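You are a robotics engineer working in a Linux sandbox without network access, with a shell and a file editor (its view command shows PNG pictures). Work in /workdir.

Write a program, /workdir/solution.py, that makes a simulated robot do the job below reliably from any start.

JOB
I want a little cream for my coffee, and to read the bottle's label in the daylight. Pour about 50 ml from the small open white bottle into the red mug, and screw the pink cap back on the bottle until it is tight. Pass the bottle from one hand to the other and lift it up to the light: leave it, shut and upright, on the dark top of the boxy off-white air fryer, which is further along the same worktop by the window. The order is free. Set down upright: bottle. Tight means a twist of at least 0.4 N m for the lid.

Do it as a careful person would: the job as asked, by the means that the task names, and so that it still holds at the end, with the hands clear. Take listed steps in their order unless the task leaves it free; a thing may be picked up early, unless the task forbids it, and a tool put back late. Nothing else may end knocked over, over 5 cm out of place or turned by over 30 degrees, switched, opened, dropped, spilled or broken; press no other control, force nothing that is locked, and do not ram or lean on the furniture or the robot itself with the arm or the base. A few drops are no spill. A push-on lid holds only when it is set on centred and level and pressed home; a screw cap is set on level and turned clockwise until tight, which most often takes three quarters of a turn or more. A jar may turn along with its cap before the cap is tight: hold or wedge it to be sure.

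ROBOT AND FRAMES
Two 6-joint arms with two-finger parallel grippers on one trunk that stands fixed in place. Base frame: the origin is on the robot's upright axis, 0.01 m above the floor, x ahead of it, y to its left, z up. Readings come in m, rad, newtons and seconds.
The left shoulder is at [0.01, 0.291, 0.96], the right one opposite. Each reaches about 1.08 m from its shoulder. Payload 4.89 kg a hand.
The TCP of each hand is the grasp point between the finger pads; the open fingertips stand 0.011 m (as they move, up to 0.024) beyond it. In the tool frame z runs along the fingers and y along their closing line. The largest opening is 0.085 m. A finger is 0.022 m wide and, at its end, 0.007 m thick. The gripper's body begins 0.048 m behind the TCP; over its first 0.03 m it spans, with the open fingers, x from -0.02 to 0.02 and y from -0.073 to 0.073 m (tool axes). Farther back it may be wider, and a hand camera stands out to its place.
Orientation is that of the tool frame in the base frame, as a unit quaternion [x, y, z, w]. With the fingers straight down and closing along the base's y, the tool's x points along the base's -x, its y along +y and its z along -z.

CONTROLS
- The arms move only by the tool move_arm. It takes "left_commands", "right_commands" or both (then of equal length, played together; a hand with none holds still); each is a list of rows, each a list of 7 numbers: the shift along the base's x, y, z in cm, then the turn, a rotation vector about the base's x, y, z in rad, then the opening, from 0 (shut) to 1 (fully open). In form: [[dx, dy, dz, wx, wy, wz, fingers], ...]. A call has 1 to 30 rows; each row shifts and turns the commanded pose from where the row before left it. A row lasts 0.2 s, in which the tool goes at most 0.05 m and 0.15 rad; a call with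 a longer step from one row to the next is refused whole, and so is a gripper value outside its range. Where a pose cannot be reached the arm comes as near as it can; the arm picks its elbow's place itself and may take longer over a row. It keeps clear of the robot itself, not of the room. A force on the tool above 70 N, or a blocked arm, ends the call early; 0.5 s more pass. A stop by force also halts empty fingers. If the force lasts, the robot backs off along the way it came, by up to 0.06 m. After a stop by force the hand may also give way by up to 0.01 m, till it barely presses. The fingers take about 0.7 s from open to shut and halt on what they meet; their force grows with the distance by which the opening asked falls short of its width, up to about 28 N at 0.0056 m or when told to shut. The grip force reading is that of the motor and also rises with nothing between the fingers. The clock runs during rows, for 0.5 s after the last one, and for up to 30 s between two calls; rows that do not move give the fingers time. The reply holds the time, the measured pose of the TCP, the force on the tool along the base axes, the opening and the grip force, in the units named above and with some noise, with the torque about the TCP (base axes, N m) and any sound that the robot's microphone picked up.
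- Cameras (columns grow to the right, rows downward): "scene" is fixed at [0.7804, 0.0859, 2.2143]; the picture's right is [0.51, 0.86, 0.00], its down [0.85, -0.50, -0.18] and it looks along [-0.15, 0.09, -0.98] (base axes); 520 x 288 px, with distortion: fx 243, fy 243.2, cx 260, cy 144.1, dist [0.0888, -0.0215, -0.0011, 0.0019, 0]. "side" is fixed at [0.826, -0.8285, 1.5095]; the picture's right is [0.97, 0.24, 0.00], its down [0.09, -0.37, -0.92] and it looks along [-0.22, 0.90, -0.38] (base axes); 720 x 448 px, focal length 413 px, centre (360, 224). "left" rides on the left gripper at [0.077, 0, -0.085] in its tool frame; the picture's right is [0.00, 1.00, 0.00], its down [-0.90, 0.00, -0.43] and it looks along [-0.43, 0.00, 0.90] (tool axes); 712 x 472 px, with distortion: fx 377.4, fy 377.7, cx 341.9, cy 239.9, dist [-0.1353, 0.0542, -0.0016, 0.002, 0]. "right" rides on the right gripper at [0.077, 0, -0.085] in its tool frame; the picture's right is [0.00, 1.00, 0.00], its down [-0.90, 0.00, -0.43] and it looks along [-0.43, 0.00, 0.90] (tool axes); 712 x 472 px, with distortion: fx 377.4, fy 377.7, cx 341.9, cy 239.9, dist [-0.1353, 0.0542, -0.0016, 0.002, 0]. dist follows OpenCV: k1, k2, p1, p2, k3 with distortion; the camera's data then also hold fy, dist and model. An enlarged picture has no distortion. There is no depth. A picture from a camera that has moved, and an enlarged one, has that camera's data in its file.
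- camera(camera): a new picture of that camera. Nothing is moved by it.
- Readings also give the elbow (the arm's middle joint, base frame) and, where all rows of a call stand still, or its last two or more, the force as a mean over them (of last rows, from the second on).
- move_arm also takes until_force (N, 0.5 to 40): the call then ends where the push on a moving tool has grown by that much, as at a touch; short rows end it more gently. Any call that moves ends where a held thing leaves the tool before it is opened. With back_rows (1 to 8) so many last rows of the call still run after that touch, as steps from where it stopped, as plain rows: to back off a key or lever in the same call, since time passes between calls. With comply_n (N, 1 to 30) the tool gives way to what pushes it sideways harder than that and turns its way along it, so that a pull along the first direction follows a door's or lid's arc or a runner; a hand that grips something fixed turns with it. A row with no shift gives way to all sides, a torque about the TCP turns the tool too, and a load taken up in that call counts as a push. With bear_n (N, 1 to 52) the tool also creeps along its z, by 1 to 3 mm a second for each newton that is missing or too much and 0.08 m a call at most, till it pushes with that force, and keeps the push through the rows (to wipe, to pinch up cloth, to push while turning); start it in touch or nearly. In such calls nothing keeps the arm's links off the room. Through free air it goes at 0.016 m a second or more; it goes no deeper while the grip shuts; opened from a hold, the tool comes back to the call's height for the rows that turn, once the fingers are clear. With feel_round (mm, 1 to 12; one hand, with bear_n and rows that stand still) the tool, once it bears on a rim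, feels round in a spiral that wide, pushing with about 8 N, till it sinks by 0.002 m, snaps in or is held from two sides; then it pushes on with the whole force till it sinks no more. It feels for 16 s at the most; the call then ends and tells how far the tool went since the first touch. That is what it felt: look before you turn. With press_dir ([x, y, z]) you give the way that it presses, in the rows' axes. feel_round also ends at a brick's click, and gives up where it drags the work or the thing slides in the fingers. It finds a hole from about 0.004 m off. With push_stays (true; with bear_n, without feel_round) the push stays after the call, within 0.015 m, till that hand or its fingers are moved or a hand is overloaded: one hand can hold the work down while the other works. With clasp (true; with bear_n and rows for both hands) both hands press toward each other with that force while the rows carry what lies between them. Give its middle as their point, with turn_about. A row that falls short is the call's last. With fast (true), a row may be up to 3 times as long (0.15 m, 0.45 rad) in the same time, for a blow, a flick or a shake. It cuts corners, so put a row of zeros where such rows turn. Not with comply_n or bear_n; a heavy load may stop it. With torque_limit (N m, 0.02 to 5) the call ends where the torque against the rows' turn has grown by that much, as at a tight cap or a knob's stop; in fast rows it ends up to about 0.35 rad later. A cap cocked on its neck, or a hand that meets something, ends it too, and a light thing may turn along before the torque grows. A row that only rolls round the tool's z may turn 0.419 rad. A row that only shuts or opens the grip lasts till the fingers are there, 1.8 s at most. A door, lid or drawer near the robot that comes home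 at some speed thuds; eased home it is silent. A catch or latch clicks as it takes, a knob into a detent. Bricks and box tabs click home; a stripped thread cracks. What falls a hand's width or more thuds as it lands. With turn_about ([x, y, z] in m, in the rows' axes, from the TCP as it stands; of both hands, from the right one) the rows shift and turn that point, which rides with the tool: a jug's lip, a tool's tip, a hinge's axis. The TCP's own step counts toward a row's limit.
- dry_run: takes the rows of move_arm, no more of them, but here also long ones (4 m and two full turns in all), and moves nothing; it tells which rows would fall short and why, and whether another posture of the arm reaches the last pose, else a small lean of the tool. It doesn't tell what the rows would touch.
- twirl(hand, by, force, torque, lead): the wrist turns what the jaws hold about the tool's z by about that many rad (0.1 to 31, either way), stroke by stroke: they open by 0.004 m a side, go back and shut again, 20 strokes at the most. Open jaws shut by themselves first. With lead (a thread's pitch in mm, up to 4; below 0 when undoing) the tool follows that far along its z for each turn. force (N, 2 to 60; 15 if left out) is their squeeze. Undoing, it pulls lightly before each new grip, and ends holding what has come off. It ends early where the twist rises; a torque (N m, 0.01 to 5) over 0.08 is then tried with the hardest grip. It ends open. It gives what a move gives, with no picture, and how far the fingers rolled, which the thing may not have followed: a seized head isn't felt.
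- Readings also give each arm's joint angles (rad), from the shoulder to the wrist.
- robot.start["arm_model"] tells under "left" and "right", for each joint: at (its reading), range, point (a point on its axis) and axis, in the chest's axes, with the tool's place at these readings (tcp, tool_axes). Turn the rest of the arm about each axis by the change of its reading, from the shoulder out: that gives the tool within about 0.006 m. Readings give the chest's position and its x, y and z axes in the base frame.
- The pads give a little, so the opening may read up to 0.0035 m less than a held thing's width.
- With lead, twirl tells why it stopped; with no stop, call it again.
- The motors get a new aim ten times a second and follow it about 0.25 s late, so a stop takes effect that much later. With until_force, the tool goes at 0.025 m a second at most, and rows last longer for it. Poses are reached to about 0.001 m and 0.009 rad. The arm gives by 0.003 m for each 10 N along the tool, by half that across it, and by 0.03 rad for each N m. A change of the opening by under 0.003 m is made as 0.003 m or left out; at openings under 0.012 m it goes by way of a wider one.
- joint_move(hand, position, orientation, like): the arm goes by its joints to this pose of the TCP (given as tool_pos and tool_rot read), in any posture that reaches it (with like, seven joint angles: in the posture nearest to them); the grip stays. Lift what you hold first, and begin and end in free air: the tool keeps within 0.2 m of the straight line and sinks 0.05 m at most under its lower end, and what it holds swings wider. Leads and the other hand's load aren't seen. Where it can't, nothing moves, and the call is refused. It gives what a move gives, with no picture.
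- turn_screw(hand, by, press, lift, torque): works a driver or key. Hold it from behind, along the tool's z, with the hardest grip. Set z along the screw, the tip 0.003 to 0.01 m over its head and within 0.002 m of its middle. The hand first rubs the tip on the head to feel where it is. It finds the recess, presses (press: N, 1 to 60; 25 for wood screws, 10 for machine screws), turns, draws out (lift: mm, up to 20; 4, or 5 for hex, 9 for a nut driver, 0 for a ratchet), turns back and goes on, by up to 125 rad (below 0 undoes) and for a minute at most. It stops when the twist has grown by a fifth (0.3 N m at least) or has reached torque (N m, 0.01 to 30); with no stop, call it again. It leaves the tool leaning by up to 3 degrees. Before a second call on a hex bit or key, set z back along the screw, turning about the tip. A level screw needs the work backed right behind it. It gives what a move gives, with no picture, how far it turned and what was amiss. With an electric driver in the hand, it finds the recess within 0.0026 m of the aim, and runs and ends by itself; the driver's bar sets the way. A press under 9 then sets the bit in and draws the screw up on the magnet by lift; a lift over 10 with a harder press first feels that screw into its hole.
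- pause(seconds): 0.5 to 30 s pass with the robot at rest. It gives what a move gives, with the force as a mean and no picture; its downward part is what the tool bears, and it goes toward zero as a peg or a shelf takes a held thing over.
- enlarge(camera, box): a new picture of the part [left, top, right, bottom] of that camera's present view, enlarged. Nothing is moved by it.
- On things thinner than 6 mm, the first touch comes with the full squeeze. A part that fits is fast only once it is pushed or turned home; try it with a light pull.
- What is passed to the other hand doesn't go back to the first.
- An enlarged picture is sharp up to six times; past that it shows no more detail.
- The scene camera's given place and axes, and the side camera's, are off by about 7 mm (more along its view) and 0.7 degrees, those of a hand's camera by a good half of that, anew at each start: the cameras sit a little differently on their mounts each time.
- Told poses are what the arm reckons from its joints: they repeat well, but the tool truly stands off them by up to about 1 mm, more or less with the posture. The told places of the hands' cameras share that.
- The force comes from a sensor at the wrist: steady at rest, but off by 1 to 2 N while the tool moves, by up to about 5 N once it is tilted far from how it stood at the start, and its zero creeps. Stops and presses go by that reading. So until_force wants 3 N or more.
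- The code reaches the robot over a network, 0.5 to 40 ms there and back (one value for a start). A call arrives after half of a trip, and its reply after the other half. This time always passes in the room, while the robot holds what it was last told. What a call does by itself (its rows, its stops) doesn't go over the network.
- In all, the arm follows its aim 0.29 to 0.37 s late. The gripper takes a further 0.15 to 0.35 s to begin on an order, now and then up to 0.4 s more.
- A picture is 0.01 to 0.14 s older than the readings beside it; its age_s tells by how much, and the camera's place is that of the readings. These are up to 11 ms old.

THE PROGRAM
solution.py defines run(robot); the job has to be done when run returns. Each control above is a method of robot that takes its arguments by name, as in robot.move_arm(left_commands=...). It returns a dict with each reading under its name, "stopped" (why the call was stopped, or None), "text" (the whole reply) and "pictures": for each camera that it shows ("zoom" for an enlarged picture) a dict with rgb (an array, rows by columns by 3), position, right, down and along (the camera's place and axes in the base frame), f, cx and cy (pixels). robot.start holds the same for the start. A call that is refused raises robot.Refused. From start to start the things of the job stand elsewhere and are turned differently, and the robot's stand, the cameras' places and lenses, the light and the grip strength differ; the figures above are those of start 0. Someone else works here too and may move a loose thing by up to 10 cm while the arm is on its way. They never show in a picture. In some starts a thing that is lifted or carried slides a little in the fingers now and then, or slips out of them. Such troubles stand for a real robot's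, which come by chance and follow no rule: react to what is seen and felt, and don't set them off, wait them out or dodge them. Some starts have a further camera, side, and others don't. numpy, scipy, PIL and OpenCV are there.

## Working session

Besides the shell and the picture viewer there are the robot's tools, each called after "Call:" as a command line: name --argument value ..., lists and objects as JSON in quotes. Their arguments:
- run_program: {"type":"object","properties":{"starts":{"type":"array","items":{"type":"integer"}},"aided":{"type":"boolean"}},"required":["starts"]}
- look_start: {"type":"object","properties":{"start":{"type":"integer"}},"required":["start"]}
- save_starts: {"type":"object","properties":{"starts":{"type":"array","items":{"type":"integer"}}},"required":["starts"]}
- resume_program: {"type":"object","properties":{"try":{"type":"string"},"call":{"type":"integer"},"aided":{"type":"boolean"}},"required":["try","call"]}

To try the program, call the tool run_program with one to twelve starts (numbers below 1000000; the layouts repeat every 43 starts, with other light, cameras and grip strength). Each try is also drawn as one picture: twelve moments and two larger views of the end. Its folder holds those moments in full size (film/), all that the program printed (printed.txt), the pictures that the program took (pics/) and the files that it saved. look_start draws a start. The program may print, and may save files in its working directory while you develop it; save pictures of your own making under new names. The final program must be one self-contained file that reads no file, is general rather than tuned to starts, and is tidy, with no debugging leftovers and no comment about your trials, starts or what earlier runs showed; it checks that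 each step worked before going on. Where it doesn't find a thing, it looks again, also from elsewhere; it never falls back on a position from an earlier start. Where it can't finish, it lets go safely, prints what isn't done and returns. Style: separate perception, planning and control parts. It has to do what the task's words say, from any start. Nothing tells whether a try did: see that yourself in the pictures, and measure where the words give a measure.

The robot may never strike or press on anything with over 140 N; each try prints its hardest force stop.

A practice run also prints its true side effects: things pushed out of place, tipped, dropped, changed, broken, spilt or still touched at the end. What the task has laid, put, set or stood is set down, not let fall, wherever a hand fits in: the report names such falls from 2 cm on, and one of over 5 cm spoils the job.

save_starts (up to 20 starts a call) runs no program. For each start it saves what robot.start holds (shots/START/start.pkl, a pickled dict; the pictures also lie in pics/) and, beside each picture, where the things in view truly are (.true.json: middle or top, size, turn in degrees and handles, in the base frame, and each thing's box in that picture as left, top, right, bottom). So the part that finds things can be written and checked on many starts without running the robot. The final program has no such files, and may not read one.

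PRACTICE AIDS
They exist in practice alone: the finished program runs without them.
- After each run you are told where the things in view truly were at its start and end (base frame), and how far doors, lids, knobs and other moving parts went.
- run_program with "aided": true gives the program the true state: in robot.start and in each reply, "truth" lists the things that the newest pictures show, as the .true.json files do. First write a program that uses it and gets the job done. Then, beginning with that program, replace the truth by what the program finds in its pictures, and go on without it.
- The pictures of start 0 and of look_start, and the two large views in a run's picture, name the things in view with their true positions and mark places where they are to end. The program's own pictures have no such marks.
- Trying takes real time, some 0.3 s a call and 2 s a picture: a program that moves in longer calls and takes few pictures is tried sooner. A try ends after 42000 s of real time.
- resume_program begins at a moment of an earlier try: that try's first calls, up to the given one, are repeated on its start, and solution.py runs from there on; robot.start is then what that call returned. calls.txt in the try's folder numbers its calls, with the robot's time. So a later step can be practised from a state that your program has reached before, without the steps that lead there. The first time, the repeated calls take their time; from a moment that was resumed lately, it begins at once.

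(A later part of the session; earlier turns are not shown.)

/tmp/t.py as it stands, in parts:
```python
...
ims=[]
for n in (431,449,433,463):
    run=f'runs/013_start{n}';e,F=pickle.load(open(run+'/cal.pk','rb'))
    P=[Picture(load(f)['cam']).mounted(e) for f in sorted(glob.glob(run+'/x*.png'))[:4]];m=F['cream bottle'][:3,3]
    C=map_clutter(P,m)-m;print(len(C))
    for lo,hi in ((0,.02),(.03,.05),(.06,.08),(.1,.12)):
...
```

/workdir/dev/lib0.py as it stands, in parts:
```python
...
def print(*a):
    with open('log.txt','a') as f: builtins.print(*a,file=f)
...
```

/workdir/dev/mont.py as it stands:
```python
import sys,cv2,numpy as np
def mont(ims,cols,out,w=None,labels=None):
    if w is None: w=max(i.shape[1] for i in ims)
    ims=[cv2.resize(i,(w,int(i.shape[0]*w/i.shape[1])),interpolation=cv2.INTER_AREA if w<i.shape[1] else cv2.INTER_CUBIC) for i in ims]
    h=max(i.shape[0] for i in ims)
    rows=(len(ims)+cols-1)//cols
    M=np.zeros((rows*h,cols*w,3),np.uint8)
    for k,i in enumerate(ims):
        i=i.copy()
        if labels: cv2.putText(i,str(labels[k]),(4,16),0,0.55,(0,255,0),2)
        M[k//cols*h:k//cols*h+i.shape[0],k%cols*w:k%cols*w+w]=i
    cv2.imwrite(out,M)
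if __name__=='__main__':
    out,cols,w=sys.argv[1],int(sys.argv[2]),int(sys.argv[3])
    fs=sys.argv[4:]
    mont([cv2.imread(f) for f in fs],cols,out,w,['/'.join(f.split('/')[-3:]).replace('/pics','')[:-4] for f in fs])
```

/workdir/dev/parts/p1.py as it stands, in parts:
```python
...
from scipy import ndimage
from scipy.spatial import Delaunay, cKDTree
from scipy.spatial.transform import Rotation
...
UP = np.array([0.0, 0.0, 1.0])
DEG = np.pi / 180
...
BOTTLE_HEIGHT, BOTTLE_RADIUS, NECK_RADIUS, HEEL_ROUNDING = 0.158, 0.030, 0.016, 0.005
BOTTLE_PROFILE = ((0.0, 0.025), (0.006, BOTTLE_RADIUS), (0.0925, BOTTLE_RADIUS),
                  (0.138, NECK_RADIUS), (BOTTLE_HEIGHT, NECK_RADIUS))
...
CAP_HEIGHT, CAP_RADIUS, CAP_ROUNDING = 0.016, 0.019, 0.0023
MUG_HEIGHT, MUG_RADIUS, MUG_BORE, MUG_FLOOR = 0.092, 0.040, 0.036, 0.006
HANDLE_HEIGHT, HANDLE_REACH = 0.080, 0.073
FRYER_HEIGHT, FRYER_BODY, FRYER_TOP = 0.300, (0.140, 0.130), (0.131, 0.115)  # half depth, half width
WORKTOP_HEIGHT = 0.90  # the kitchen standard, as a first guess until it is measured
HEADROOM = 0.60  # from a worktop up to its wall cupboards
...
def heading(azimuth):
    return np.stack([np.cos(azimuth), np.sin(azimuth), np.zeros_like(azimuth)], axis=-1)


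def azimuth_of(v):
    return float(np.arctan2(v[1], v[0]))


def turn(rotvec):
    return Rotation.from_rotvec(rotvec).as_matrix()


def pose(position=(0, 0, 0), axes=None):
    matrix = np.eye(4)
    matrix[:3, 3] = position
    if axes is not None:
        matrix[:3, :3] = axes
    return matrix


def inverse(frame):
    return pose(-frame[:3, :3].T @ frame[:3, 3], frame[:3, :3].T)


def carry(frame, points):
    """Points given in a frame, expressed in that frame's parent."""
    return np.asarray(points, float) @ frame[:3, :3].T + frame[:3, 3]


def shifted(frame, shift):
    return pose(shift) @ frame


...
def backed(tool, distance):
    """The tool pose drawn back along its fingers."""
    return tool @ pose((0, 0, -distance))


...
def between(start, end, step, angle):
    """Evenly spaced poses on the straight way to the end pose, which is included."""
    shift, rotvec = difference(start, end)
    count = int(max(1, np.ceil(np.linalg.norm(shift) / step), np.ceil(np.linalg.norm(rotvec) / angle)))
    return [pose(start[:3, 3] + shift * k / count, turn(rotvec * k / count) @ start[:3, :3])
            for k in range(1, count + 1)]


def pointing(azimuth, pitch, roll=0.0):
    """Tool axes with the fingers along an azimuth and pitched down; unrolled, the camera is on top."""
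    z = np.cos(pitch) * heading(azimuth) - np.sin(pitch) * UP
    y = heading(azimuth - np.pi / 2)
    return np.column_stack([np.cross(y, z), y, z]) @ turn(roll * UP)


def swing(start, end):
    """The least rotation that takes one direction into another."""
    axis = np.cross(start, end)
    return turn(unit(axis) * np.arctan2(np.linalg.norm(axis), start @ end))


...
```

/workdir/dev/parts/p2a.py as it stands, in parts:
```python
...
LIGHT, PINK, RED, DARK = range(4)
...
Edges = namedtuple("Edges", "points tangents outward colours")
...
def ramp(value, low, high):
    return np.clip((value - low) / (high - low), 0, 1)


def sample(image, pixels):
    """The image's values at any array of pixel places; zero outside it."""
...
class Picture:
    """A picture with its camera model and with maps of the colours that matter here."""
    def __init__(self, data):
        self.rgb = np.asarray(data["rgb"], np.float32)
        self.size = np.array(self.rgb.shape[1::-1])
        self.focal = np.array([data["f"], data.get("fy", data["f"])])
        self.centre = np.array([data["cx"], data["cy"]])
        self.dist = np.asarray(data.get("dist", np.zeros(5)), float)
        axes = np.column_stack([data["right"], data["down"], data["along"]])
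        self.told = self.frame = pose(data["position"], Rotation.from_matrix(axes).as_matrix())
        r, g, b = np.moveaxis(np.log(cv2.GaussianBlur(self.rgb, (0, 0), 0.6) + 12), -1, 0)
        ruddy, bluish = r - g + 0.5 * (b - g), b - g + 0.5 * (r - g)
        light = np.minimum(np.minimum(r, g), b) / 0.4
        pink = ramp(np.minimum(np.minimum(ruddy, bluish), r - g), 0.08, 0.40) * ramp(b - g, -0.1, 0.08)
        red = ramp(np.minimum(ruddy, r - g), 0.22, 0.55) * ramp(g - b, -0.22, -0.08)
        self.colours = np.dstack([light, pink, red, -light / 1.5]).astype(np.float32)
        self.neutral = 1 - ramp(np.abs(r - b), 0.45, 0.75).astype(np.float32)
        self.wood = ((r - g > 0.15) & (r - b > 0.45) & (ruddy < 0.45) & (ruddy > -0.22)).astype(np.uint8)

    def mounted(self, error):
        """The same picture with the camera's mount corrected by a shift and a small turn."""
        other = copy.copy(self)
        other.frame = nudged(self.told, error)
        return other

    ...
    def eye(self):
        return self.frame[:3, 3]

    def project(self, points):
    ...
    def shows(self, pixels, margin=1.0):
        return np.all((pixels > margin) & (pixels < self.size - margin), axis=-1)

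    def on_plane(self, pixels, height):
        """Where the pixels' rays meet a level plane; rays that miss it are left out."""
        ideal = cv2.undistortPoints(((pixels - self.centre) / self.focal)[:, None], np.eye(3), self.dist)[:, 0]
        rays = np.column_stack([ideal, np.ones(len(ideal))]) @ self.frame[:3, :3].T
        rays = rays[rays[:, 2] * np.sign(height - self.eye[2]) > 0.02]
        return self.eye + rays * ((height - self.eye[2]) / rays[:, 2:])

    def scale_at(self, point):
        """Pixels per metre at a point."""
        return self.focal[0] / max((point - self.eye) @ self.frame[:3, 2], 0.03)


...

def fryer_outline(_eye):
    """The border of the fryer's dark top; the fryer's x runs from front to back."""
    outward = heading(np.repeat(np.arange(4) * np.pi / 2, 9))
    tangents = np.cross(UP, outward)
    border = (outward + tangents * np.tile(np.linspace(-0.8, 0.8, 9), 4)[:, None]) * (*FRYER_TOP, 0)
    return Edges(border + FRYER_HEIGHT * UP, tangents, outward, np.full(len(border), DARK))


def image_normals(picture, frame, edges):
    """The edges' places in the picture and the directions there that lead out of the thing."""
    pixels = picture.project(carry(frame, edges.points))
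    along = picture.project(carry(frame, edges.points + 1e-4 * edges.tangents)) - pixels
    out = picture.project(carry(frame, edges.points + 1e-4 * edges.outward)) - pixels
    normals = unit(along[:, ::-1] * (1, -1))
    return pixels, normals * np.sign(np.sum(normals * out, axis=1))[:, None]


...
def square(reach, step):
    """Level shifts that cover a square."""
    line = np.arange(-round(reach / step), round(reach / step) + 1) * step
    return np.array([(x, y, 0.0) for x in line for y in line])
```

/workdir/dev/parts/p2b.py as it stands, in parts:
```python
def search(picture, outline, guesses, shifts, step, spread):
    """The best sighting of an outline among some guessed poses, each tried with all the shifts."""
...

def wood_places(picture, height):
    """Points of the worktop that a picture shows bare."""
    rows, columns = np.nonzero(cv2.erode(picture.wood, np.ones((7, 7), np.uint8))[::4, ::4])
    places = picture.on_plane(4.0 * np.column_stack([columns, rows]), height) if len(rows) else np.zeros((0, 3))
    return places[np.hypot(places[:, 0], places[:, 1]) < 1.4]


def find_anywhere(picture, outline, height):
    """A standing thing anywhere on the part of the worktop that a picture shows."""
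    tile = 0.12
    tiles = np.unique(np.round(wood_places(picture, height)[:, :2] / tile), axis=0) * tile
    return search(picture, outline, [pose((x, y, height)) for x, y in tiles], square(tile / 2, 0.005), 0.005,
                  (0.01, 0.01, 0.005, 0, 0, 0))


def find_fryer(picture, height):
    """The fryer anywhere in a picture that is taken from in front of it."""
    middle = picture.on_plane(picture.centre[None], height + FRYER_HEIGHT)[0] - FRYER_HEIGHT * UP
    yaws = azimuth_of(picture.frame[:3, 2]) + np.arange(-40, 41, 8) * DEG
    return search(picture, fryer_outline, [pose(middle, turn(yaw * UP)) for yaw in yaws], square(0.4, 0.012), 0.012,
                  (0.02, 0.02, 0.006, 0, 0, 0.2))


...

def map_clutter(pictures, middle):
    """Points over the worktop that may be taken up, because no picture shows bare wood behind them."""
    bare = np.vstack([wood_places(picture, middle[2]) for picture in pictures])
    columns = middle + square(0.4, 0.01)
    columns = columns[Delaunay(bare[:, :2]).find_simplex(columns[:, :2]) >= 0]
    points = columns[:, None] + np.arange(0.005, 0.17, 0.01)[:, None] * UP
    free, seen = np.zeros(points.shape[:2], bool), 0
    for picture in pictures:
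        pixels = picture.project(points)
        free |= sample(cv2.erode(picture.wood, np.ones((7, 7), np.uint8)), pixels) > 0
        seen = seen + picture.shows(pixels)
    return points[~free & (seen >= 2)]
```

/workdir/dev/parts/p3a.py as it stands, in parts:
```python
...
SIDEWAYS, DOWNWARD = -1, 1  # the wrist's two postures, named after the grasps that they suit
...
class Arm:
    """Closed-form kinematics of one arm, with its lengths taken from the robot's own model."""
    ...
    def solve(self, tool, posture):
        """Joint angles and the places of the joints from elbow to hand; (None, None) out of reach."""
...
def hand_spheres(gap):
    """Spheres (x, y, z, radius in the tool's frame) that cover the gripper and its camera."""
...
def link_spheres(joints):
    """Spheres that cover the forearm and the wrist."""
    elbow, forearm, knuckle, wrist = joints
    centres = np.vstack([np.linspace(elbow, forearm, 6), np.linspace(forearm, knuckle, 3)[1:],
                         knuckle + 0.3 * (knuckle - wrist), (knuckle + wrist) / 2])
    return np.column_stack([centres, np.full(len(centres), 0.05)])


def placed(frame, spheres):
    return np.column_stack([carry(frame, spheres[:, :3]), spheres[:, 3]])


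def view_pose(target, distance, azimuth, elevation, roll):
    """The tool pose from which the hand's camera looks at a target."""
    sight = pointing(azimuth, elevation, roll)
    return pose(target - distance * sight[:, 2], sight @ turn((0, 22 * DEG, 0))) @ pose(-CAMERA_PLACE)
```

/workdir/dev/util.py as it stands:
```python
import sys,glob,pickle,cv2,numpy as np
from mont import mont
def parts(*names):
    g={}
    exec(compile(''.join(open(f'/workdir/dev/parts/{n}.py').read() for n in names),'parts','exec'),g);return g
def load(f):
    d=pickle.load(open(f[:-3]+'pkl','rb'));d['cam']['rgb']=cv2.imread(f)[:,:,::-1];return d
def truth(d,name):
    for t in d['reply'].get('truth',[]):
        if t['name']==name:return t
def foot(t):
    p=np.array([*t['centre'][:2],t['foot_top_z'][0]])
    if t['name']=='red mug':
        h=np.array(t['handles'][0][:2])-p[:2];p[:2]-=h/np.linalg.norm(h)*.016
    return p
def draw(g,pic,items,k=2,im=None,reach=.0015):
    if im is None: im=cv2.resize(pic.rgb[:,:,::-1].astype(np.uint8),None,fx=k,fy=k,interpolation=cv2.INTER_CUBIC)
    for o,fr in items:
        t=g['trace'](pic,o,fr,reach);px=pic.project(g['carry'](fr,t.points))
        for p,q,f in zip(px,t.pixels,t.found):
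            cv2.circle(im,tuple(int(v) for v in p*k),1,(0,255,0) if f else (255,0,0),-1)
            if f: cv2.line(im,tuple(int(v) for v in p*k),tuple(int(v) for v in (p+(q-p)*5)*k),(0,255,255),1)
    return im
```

View /tmp/a.png

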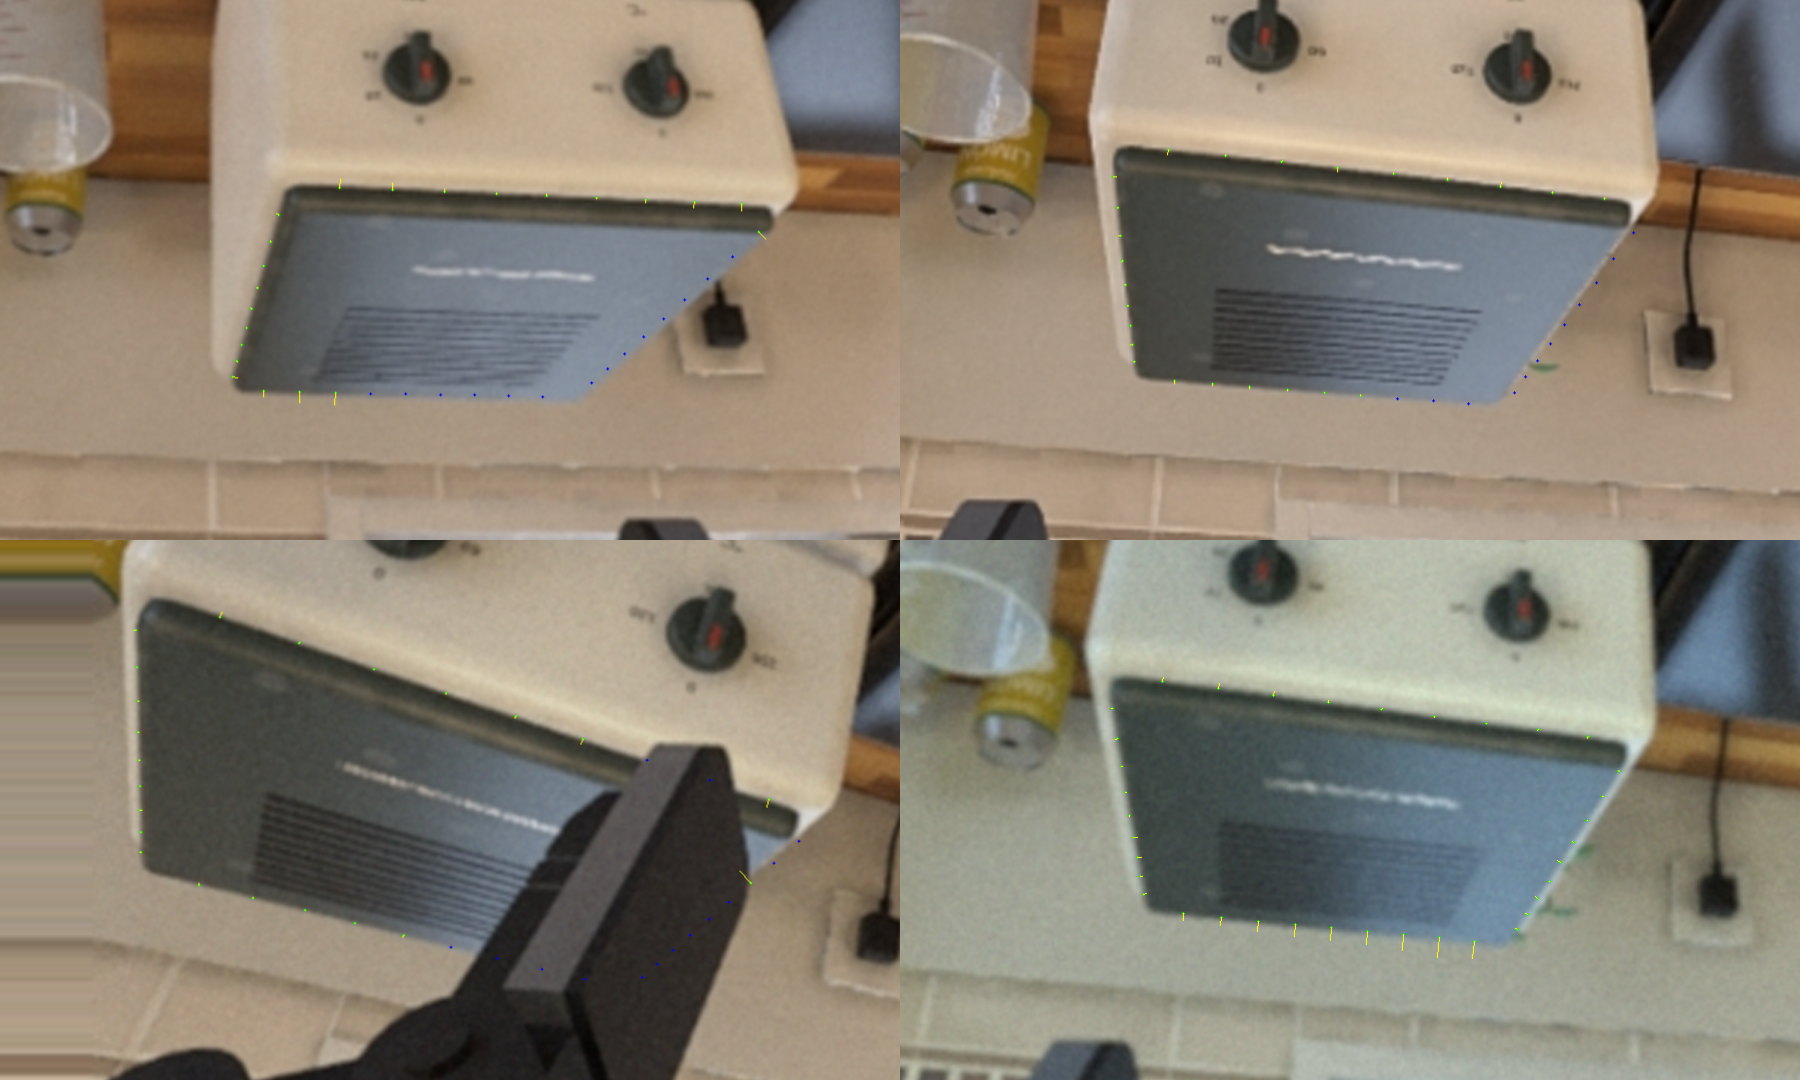

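View /tmp/b.png

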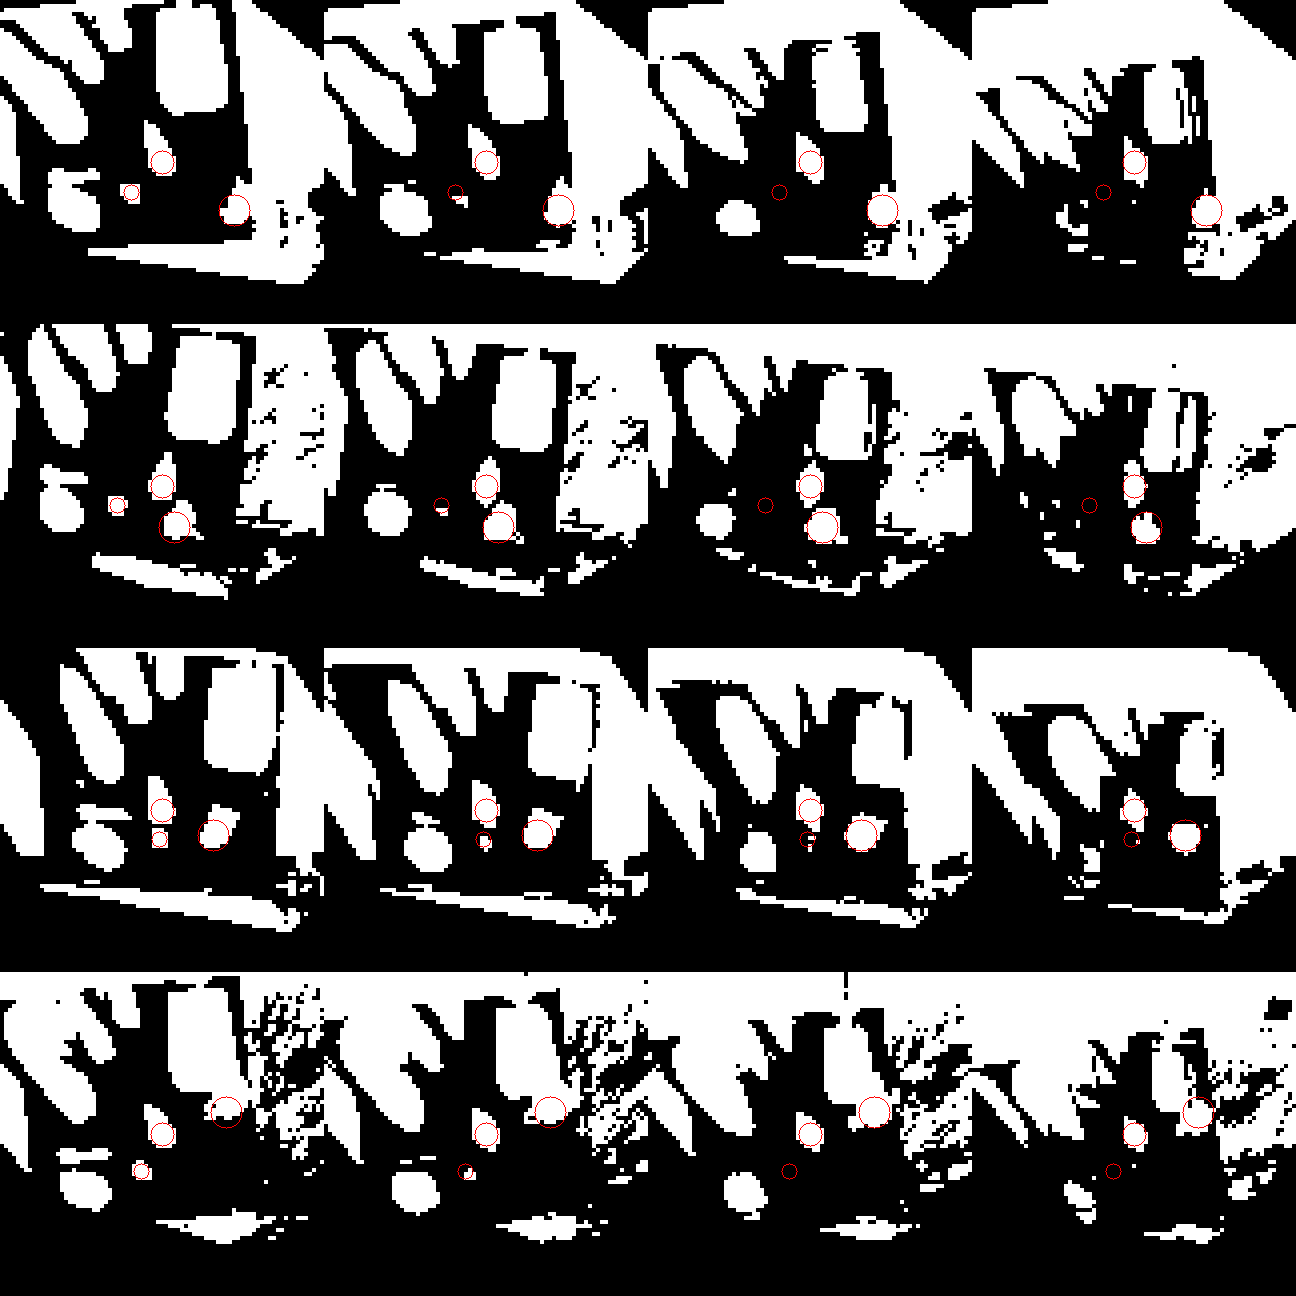

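```bash
cd /workdir && python3 - <<'E'
s=open('dev/parts/p2a.py').read()
a=s.index('def fryer_outline');b=s.index('def image_normals')
s=s[:a]+'''def fryer_outline(eye):
    """The border of the dark slab on top of the fryer, whose x runs from its front to its back."""
    outward = heading(np.repeat(np.arange(4) * np.pi / 2, 9))
    tangents = np.cross(UP, outward)
    border = (outward + tangents * np.tile(np.linspace(-0.8, 0.8, 9), 4)[:, None]) * (*FRYER_TOP, 0)
    facing = np.sum((eye - border) * outward, axis=1) > 0
    border[:, 2] = FRYER_HEIGHT - np.where(facing, FRYER_SLAB, 0.002)
    return Edges(border, tangents, outward, np.full(len(border), DARK))


'''+s[b:]
s=s.replace("-light / 1.5]","(b - 2 * r) / 0.6]")
s=s.replace('''        self.neutral = 1 - ramp(np.abs(r - b), 0.45, 0.75).astype(np.float32)
        self.wood = ((r - g > 0.15) & (r - b > 0.45) & (ruddy < 0.45) & (ruddy > -0.22)).astype(np.uint8)
''','''        wood = (r - g > 0.15) & (r - b > 0.55) & (ruddy < 0.45) & (ruddy > -0.22)
        self.wood = cv2.erode(wood.astype(np.uint8), np.ones((5, 5), np.uint8))
''')
open('dev/parts/p2a.py','w').write(s)
s=open('dev/parts/p1.py').read()
s=s.replace("FRYER_HEIGHT, FRYER_BODY, FRYER_TOP = 0.300, (0.140, 0.130), (0.131, 0.115)  # half depth, half width","FRYER_HEIGHT, FRYER_SLAB = 0.300, 0.012\nFRYER_BODY, FRYER_TOP = (0.140, 0.130), (0.125, 0.115)  # half the depth, half the width")
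open('dev/parts/p1.py','w').write(s)
s=open('dev/parts/p2b.py').read()
a=s.index('def wood_places');b=s.index('def find_anywhere')
s=s[:a]+'''def wood_places(picture, height):
    """Points of the worktop that a picture shows bare: its largest stretch of wood."""
    labels, count = ndimage.label(picture.wood[::3, ::3])
    if not count:
        return np.zeros((0, 3))
    rows, columns = np.nonzero(labels == 1 + np.bincount(labels.ravel())[1:].argmax())
    places = picture.on_plane(3.0 * np.column_stack([columns, rows]), height)
    return places[np.hypot(places[:, 0], places[:, 1]) < 1.4]


'''+s[b:]
a=s.index('def map_clutter')
s=s[:a]+'''def map_clutter(pictures, mug, bottle):
    """Points over the worktop that may be taken up, because no picture shows bare wood behind them.

    Only points in unbroken columns from the worktop up count, except where the mug's handle may be.
    """
    bare = np.vstack([wood_places(picture, mug[2]) for picture in pictures])
    columns = (mug + bottle) / 2 + square(0.4, 0.01)
    columns = columns[Delaunay(bare[:, :2]).find_simplex(columns[:, :2]) >= 0]
    heights = np.arange(0.005, 0.17, 0.01)
    points = columns[:, None] + heights[:, None] * UP
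    taken = ~np.any([sample(picture.wood, picture.project(points)) for picture in pictures], axis=0)
    by_mug = np.linalg.norm(columns - mug, axis=1)[:, None] < HANDLE_REACH + 0.005
    return points[np.where(by_mug, taken & (heights < MUG_HEIGHT), np.logical_and.accumulate(taken, axis=1))]


'''
open('dev/parts/p2b.py','w').write(s)
s=open('/tmp/t.py').read().replace("map_clutter(P,m)","map_clutter(P,F['red mug'][:3,3],m)").replace("(431,449,433,463)","(431,449,439,463)")
open('/tmp/t.py','w').write(s)
E
python3 /tmp/t.py; python3 dev/t_find.py | cut -d'|' -f1
```

```text
[-0.008  0.003  0.008  0.     0.    -0.001]
[-0.008 -0.002  0.001  0.     0.     0.011]
[-0.002  0.002 -0.007  0.     0.     0.006]
[-0.005  0.002 -0.003  0.     0.     0.008]
10077
9514
14211
12600
431 lor0 0.84/7 0.76/5 1.00/9 F 0.36/514 F 1.00/8 
433 lor0 0.83/1 0.66/2 0.98/2 F 0.25/780 F 1.00/13 
436 lor0 0.17/607 none none F 0.69/3 lor1 0.55/4 0.60/3 0.94/4 F 0.46/92 F 0.39/825 F 1.00/5 
437 lor0 0.85/5 0.52/4 0.98/2 F 0.36/902 F 1.00/3 
439 lor0 0.56/5 0.58/4 0.93/5 F 0.31/721 F 1.00/10 
442 lor0 0.56/8 0.65/7 1.00/7 F 0.84/9 F 1.00/5 
445 lor0 0.56/3 0.65/1 0.87/2 F 0.92/4 F 1.00/6 
449 lor0 0.83/6 0.75/7 0.96/7 F 0.93/11 F 1.00/7 
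453 lor0 0.74/4 0.68/5 0.92/4 F 0.93/20 F 1.00/5 
458 lor0 0.61/7 0.56/3 0.91/4 F 0.93/4 F 0.97/8 
463 lor0 0.70/9 0.59/5 0.96/7 F 0.39/909 F 1.00/8 
469 lor0 0.70/10 0.67/6 0.91/8 F 0.31/734 F 1.00/9 
```

View /tmp/b.png

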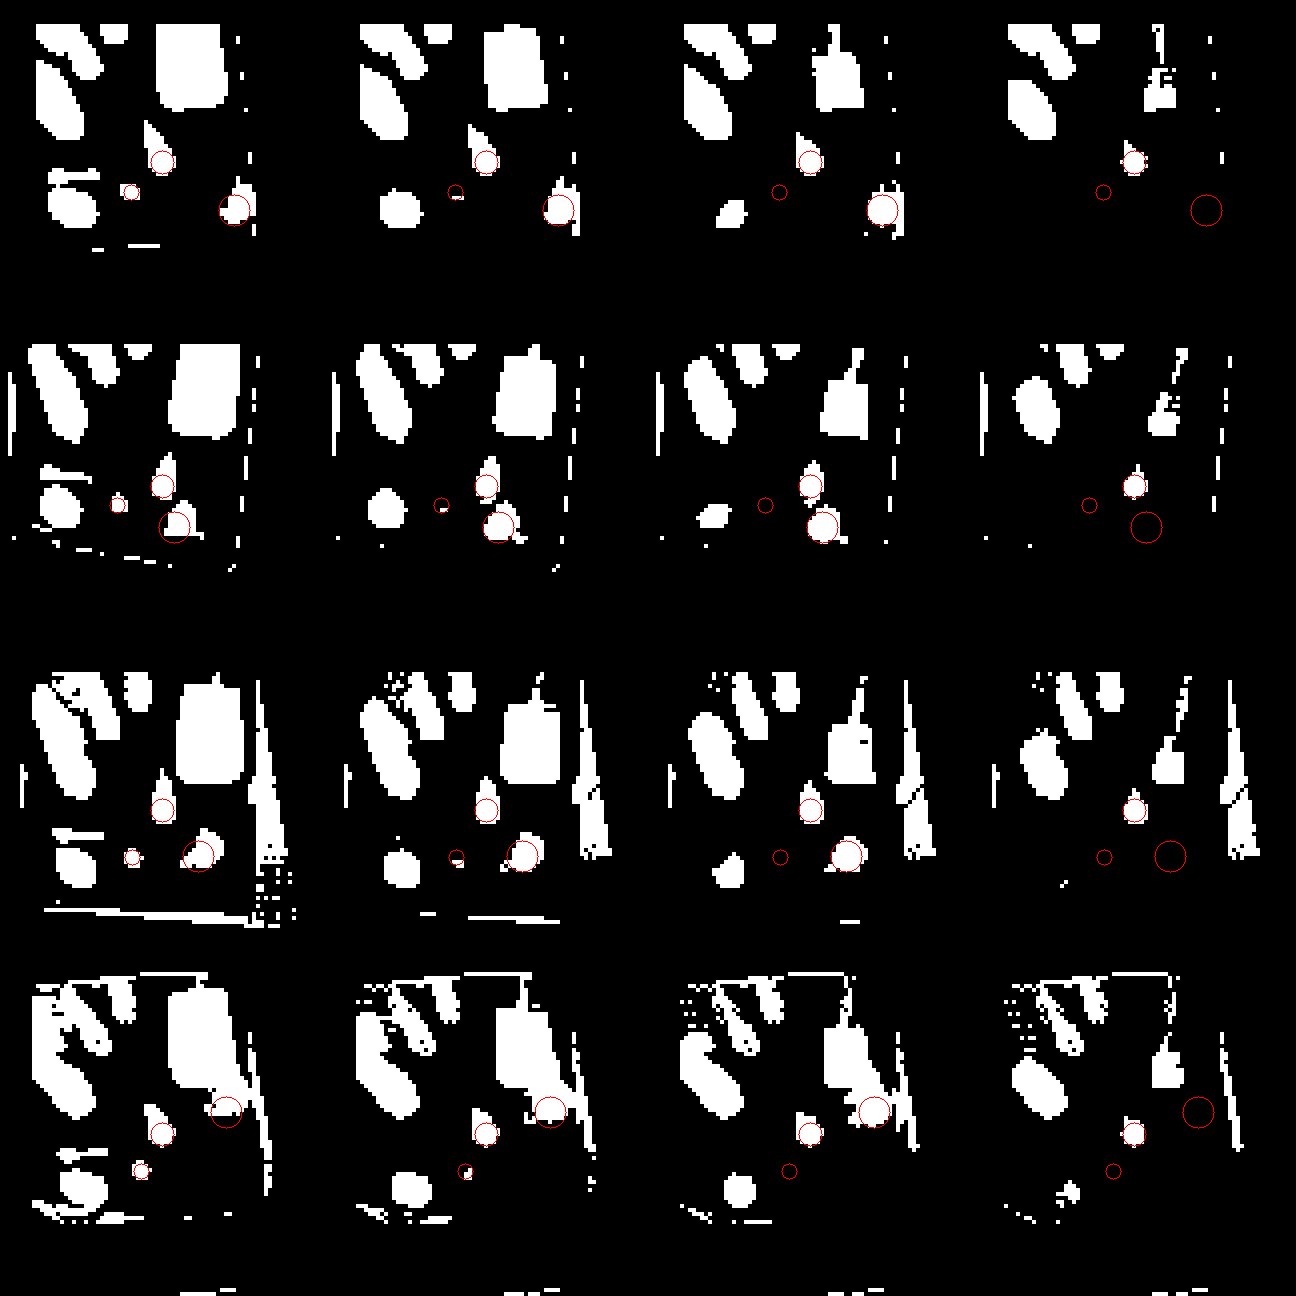

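```bash
cd /workdir && python3 - <<'E'
s=open('dev/parts/p2a.py').read()
s=s.replace('''        self.wood = cv2.erode(wood.astype(np.uint8), np.ones((5, 5), np.uint8))
''','''        patches, _ = ndimage.label(cv2.erode(wood.astype(np.uint8), np.ones((5, 5), np.uint8)))
        self.wood = ((patches > 0) & (np.bincount(patches.ravel())[patches] > 0.01 * patches.size)).astype(np.uint8)
''')
open('dev/parts/p2a.py','w').write(s)
s=open('dev/parts/p2b.py').read()
a=s.index('def wood_places');b=s.index('def find_fryer')
s=s[:a]+'''def find_anywhere(picture, outline, height):
    """A standing thing anywhere on the part of the worktop that a picture shows."""
    tile = 0.12
    tiles = height * UP + square(1.2, tile)
    on_wood = sample(picture.wood, picture.project(tiles[:, None] + square(0.09, 0.03))).any(axis=1)
    return search(picture, outline, [pose(place) for place in tiles[on_wood]], square(tile / 2, 0.005), 0.005,
                  (0.01, 0.01, 0.005, 0, 0, 0))


'''+s[b:]
a=s.index('def map_clutter')
s=s[:a]+'''def map_worktop(pictures, mug, bottle):
    """The points over the worktop that may be taken up, and the places on it with room for the bottle.

    A point is free if some picture shows bare wood behind it. Of the others, only those in unbroken
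    columns from the worktop up count, except where the mug's handle may be.
    """
    places = ((mug + bottle) / 2 + square(0.5, 0.01)).reshape(101, 101, 3)
    heights = np.arange(0.0, 0.17, 0.01)
    points = places[:, :, None] + heights[:, None] * UP
    taken = ~np.any([sample(picture.wood, picture.project(points)) for picture in pictures], axis=0)
    depth_in = ndimage.distance_transform_edt
    on_worktop = depth_in(depth_in(taken[..., 0]) <= 12) > 13
    standing = np.logical_and.accumulate(taken, axis=2) & on_worktop[..., None]
    by_mug = np.linalg.norm(places - mug, axis=2, keepdims=True) < HANDLE_REACH + 0.005
    return points[np.where(by_mug, taken & (heights < MUG_HEIGHT), standing)], places[depth_in(~taken[..., 0]) > 3.5]


'''
s=s.replace("middle = picture.on_plane(picture.centre[None], height + FRYER_HEIGHT)[0] - FRYER_HEIGHT * UP","along = picture.frame[:3, 2]\n    middle = picture.eye + along * (height + FRYER_HEIGHT - picture.eye[2]) / along[2] - FRYER_HEIGHT * UP").replace("azimuth_of(picture.frame[:3, 2])","azimuth_of(along)")
open('dev/parts/p2b.py','w').write(s)
s=open('dev/parts/p2a.py').read()
a=s.index('    def on_plane');b=s.index('    def scale_at')
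s=s[:a]+s[b:]
open('dev/parts/p2a.py','w').write(s)
E
sed -i 's/from scipy.spatial import Delaunay, cKDTree/from scipy.spatial import cKDTree/' dev/parts/p1.py
cat > dev/parts/p3b.py <<'E'
BOTTLE_SPHERES = np.array([(0, 0, height, np.interp(height, *np.transpose(BOTTLE_PROFILE)) + 0.002)
                           for height in np.arange(0.03, 0.16, 0.02)])
HIGH_GRIP, GRIP_SPACING = 0.078, 0.037  # the first hand's height on the bottle; the second holds this much lower
BOTTLE_GAP, CAP_GAP, FULL_GAP = 0.078, 0.056, 0.085  # openings with which the things are approached


def level_distance(points, place):
    return np.linalg.norm((points - place)[..., :2], axis=-1)


class Room:
    """What is known of the room, and how near to it some spheres come."""

    def __init__(self):
        self.height = WORKTOP_HEIGHT
        self.bottle = self.cap = self.mug = self.fryer = None
        self.clutter = self.bare = np.zeros((0, 3))

    def remove(self, frame, radius):
        self.clutter = self.clutter[level_distance(self.clutter, frame[:3, 3]) > radius]

    def obstacles(self, spared=None, radius=0.0):
        """A search tree of the points that are taken up, without those round the thing to be worked on."""
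        points = [self.clutter]
        for frame, profile in (self.mug, ((0, MUG_RADIUS), (MUG_HEIGHT, MUG_RADIUS))), (self.bottle, BOTTLE_PROFILE):
            if frame is not None:
                ring = heading(np.arange(0, 360, 15) * DEG)
                points += [carry(frame, ring * np.interp(height, *np.transpose(profile)) + height * UP)
                           for height in np.linspace(0, profile[-1][0], 12)]
        points = np.vstack(points)
        return cKDTree(points if spared is None else points[level_distance(points, spared[:3, 3]) > radius])

    def clearance(self, spheres):
        """The least distance from the worktop's level, the robot's mast, the fryer and the wall cupboards."""
        centres = spheres[:, :3]
        distances = [centres[:, 2] - self.height, level_distance(centres, 0.0) - 0.08]
        if self.fryer is not None:
            local = carry(inverse(self.fryer), centres)
            depth, width = FRYER_BODY
            for low, high in (((-depth, -width, 0), (depth, width, FRYER_HEIGHT)),
                              ((-depth - 0.06, -0.08, 0), (0, 0.08, FRYER_HEIGHT - 0.04)),
                              ((-0.06, -2, HEADROOM), (1, 2, 2))):
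                distances.append(np.linalg.norm(local - np.clip(local, low, high), axis=1))
        return float(np.min(distances - spheres[:, 3]))


class Pour:
    """The bottle's poses while it tilts toward an azimuth, with the hand's fingers along another."""

    def __init__(self, azimuth, hand_azimuth):
        self.toward, self.hand_azimuth = heading(azimuth), hand_azimuth

    def tool(self, mug, held, tilt, high=False):
        """The lip is over the mug's middle, and as low as the rim allows; or the whole bottle is above the rim."""
        axes = turn(tilt * np.cross(UP, self.toward)) @ upright(held, np.zeros(3), self.hand_azimuth)[:3, :3]
        heights = np.linspace(0, BOTTLE_HEIGHT, 160)
        under = np.cos(tilt) * self.toward - np.sin(tilt) * UP
        underside = np.outer(heights, axes[:, 2]) + np.outer(np.interp(heights, *np.transpose(BOTTLE_PROFILE)), under)
        lip = underside[-1]
        below = np.interp(level_distance(underside, lip) * (not high),
                          (MUG_RADIUS + 0.002, MUG_RADIUS + 0.008, HANDLE_REACH, HANDLE_REACH + 0.02),
                          (MUG_HEIGHT, HANDLE_HEIGHT, HANDLE_HEIGHT, CAP_HEIGHT + 0.01))
        rise = np.max(below + lip[2] - underside[:, 2]) + (0.02 if high else 0.008)
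        return pose(mug[:3, 3] + rise * UP - lip, axes) @ inverse(held)


def upright(held, place, azimuth):
    """The pose of a held bottle standing at a place, turned so that the fingers point along an azimuth."""
    return pose(place, turn((azimuth - azimuth_of(inverse(held)[:3, 2])) * UP))


def side_grasp(bottle, height, azimuth, pitch):
    return pose(carry(bottle, height * UP), swing(UP, bottle[:3, 2]) @ pointing(azimuth, pitch))


def stand_off(grasp, share=1.0):
    """A pose on the sloping way by which a hand comes to a standing bottle, and leaves it."""
    return shifted(grasp, share * (0.08 * UP - 0.10 * heading(azimuth_of(grasp[:3, 2]))))


def from_above(place, azimuth):
    return pose(place, pointing(azimuth, np.pi / 2, np.pi))


def cheapest(options):
    """The best plan of (penalty, plan, function giving its further cost) entries; None if all are impossible."""
    best, least = None, np.inf
    for penalty, plan, cost in sorted(options, key=lambda option: option[0]):
        if penalty >= least:
            break
        total = penalty + cost(plan)
        if total < least:
            best, least = plan, total
    return best


class Planner:
    """Chooses the poses of one arm."""

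    def __init__(self, arm, room):
        self.arm, self.room = arm, room
        self.side = np.sign(arm.base[1])

    def rest(self, posture):
        """A pose in free air near the robot, where the wrist can change its posture."""
        place = np.array([0.46, 0.30 * self.side, self.room.height + 0.36])
        if posture == DOWNWARD:
            return from_above(place - (0.06, 0, 0), 0.0)
        return pose(place - (0, 0.06 * self.side, 0.04), pointing(-25 * DEG * self.side, 30 * DEG))

    def bearing(self, place):
        return azimuth_of(place - self.arm.base)

    def cost(self, way, posture, gap=FULL_GAP, held=None, obstacles=None):
        """How hard and how tight the straight moves between some poses are; infinite if they can't be made."""
        tools = way[:1] + [tool for start, end in zip(way, way[1:]) for tool in between(start, end, 0.04, 0.25)]
        strain, crowding, before = 0.0, 0.0, None
        for tool in tools:
            angles, joints = self.arm.solve(tool, posture)
            if angles is None or (before is not None and np.abs(angles - before).max() > 1.2):
                return np.inf
            spheres = np.vstack([placed(tool, hand_spheres(gap)), link_spheres(joints)])
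            clearance = self.room.clearance(spheres)
            if clearance < 0:
                return np.inf
            tight = 2 * ramp(clearance, 0.03, 0.0) ** 2
            if obstacles is not None:
                if held is not None:
                    spheres = np.vstack([spheres, placed(tool @ held, BOTTLE_SPHERES)])
                gaps = obstacles.query(spheres[:, :3], distance_upper_bound=0.08)[0] - spheres[:, 3]
                tight += 10 * np.sum(ramp(gaps, 0.025, -0.025) ** 3)
            strain, crowding, before = max(strain, self.arm.strain(angles)), max(crowding, tight), angles
        return strain + crowding

    def view(self, target, distance, azimuth, elevation, roll):
        """A pose from which the camera sees a target about as asked."""
        return cheapest((abs(aside) + 5 * abs(farther), view_pose(target, distance + farther, azimuth + aside, elevation, roll),
                         lambda tool: self.cost([tool], DOWNWARD))
                        for aside in np.arange(-60, 61, 10) * DEG for farther in (-0.05, 0.0, 0.08))

    def bottle_grasp(self, bottle):
        """A side grasp of the standing bottle; the flatter it is, the more its camera sees when pouring."""
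        obstacles = self.room.obstacles(bottle, BOTTLE_RADIUS + 0.02)

        def cost(grasp):
            return self.cost([self.rest(SIDEWAYS), shifted(grasp, 0.15 * UP), stand_off(grasp), grasp],
                             SIDEWAYS, BOTTLE_GAP, obstacles=obstacles)

        return cheapest((0.1 * abs(aside + 0.3 * -self.side) + penalty,
                         side_grasp(bottle, HIGH_GRIP, self.bearing(bottle[:3, 3]) + aside, pitch * DEG), cost)
                        for aside in np.arange(-88, 89, 8) * DEG for pitch, penalty in ((8, 0.0), (14, 0.8), (20, 2.5)))

    def pour(self, tool, held):
        """A way of pouring in which the hand is beside and above the bottle, so that its camera sees into the mug."""
        mug = self.room.mug
        obstacles = self.room.obstacles(mug, HANDLE_REACH + 0.02)

        def cost(pour):
            way = [tool] + [pour.tool(mug, held, tilt * DEG, high=True) for tilt in (0, 28, 55)]
            way += [pour.tool(mug, held, tilt * DEG) for tilt in (62, 80, 98)]
            return self.cost(way, SIDEWAYS, 2 * BOTTLE_RADIUS, held, obstacles)

        bearing = self.bearing(mug[:3, 3])
        return cheapest((0.4 * abs(aside + np.sign(skew) * 0.3), Pour(bearing + aside - skew, bearing + aside), cost)
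                        for aside in np.arange(-70, 71, 10) * DEG for skew in (55 * DEG, -55 * DEG))

    def meeting(self, held, taker):
        """The bottle's pose for the pass and for capping, with the hands well apart on either side of it."""
        def cost(bottle):
            give, take = bottle @ inverse(held), taker.take(bottle, held)
            above = from_above(bottle[:3, 3] + (BOTTLE_HEIGHT + 0.05) * UP, 0.0)
            return (self.cost([give, backed(give, 0.11)], SIDEWAYS) + taker.cost([backed(take, 0.11), take], SIDEWAYS)
                    + self.cost([above], DOWNWARD))

        places = [np.array([x, y, self.room.height + 0.18]) for x in (0.58, 0.54, 0.50, 0.46) for y in (-0.06, 0.0, 0.06)]
        return cheapest((3 * level_distance(place, (0.58, 0, 0)), upright(held, place, -65 * DEG * self.side), cost)
                        for place in places)

    def take(self, bottle, held):
        """The grasp with which this hand takes the bottle over, below the other hand."""
        other = bottle @ inverse(held)
        height = inverse(held)[2, 3] - GRIP_SPACING
        return side_grasp(bottle, height, azimuth_of(other[:3, 2]) - 130 * DEG * self.side, 15 * DEG)

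    def cap_grasp(self, cap):
        """A grasp of the lying cap from above, with the fingertips just clear of the worktop."""
        obstacles = self.room.obstacles(cap, CAP_RADIUS + 0.012)
        return cheapest((0.2 * abs(aside), from_above(cap[:3, 3] + 0.0245 * UP, self.bearing(cap[:3, 3]) + aside),
                         lambda grasp: self.cost([shifted(grasp, 0.2 * UP), grasp], DOWNWARD, CAP_GAP, obstacles=obstacles))
                        for aside in np.arange(-90, 91, 15) * DEG)

    def carry_to(self, tool, held, place, azimuth, clear):
        """The way on which a held bottle rises clear, goes over a place and comes to stand on it."""
        standing = upright(held, place, azimuth) @ inverse(held)
        over = shifted(standing, clear * UP)
        return [tool, shifted(tool, max(0.0, over[2, 3] - tool[2, 3]) * UP), over, standing]

    def onto_fryer(self, tool, held):
        """The way to the flat part of the fryer's top, in front of its vents."""
        def cost(way):
            return self.cost(way + [stand_off(way[-1])], SIDEWAYS)

        places = [(10 * np.hypot(x + 0.04, y), carry(self.room.fryer, (x, y, FRYER_HEIGHT)))
                  for x in (-0.04, -0.07) for y in (-0.05, 0.0, 0.05)]
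        return cheapest((penalty + 0.2 * abs(aside), self.carry_to(tool, held, place, self.bearing(place) + aside, 0.05), cost)
                        for penalty, place in places for aside in np.arange(-45, 46, 15) * DEG)


E
cat > dev/t_plan.py <<'E'
from util import *
import time
g=parts('p1','p2a','p2b','p3a','p3b');globals().update({k:v for k,v in g.items() if not k.startswith('__')})
S=pickle.load(open('shots/0/start.pkl','rb'))
oc=g['cheapest']
def ch(o):
    o=list(o);b=oc(o)
    for p,pl,c in o:
        if pl is b: ch.c=round(c(pl),2)
    return b
g['cheapest']=ch
for run in sorted(glob.glob('runs/013_*')):
    D=[load(f) for f in sorted(glob.glob(run+'/x*.png')) if 'lol' not in f];T={}
    for d in D+[load(f) for f in glob.glob(run+'/x*lol?.png')]:
        for t in d['reply']['truth']:T[t['name']]=t
    e,F=pickle.load(open(run+'/cal.pk','rb'));room=Room();room.bottle,room.mug,room.cap=F.values();room.height=room.mug[2,3]
    t=T['air fryer'];room.fryer=pose(foot(t),turn(UP*(t['yaw']+90)*DEG));t0=time.time()
    room.clutter,room.bare=map_worktop([Picture(d['cam']).mounted(e) for d in D],room.mug[:3,3],room.bottle[:3,3])
    R,L=Planner(Arm(S,'right'),room),Planner(Arm(S,'left'),room)
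    az=lambda T:round(azimuth_of(T[:3,2])/DEG)
    G=R.bottle_grasp(room.bottle);out=[run[-3:],'G',az(G),round(-np.arcsin(G[2,2])/DEG),ch.c];held=inverse(G)@room.bottle
    room.remove(room.bottle,.075);room.bottle=None
    P=R.pour(shifted(G,.15*UP),held);out+=['P',round(azimuth_of(P.toward)/DEG),round(P.hand_azimuth/DEG),ch.c]
    M=R.meeting(held,L);out+=['M',M[:2,3],ch.c];tk=L.take(M,held)
    C=R.cap_grasp(room.cap);out+=['C',round(azimuth_of(-C[:3,0])/DEG),ch.c]
    W=L.onto_fryer(tk,inverse(tk)@M);out+=['F',None if W is None else (az(W[-1]),carry(inverse(room.fryer),W[-1][:3,3]).round(2)[:2],ch.c)]
    print(*out,'edge',np.percentile(carry(inverse(room.fryer),room.bare)[:,0],1).round(3),f'{time.time()-t0:.1f}s')
for p in (R,L):
    for po in (1,-1): q,_=p.arm.solve(p.rest(po),po);print(q.round(2),p.arm.strain(q))
E
python3 dev/t_plan.py
```

```text
Traceback (most recent call last):
  File "/workdir/dev/t_plan.py", line 25, in <module>
    C=R.cap_grasp(room.cap);out+=['C',round(azimuth_of(-C[:3,0])/DEG),ch.c]
                                                        ~^^^^^^
TypeError: 'NoneType' object is not subscriptable
```

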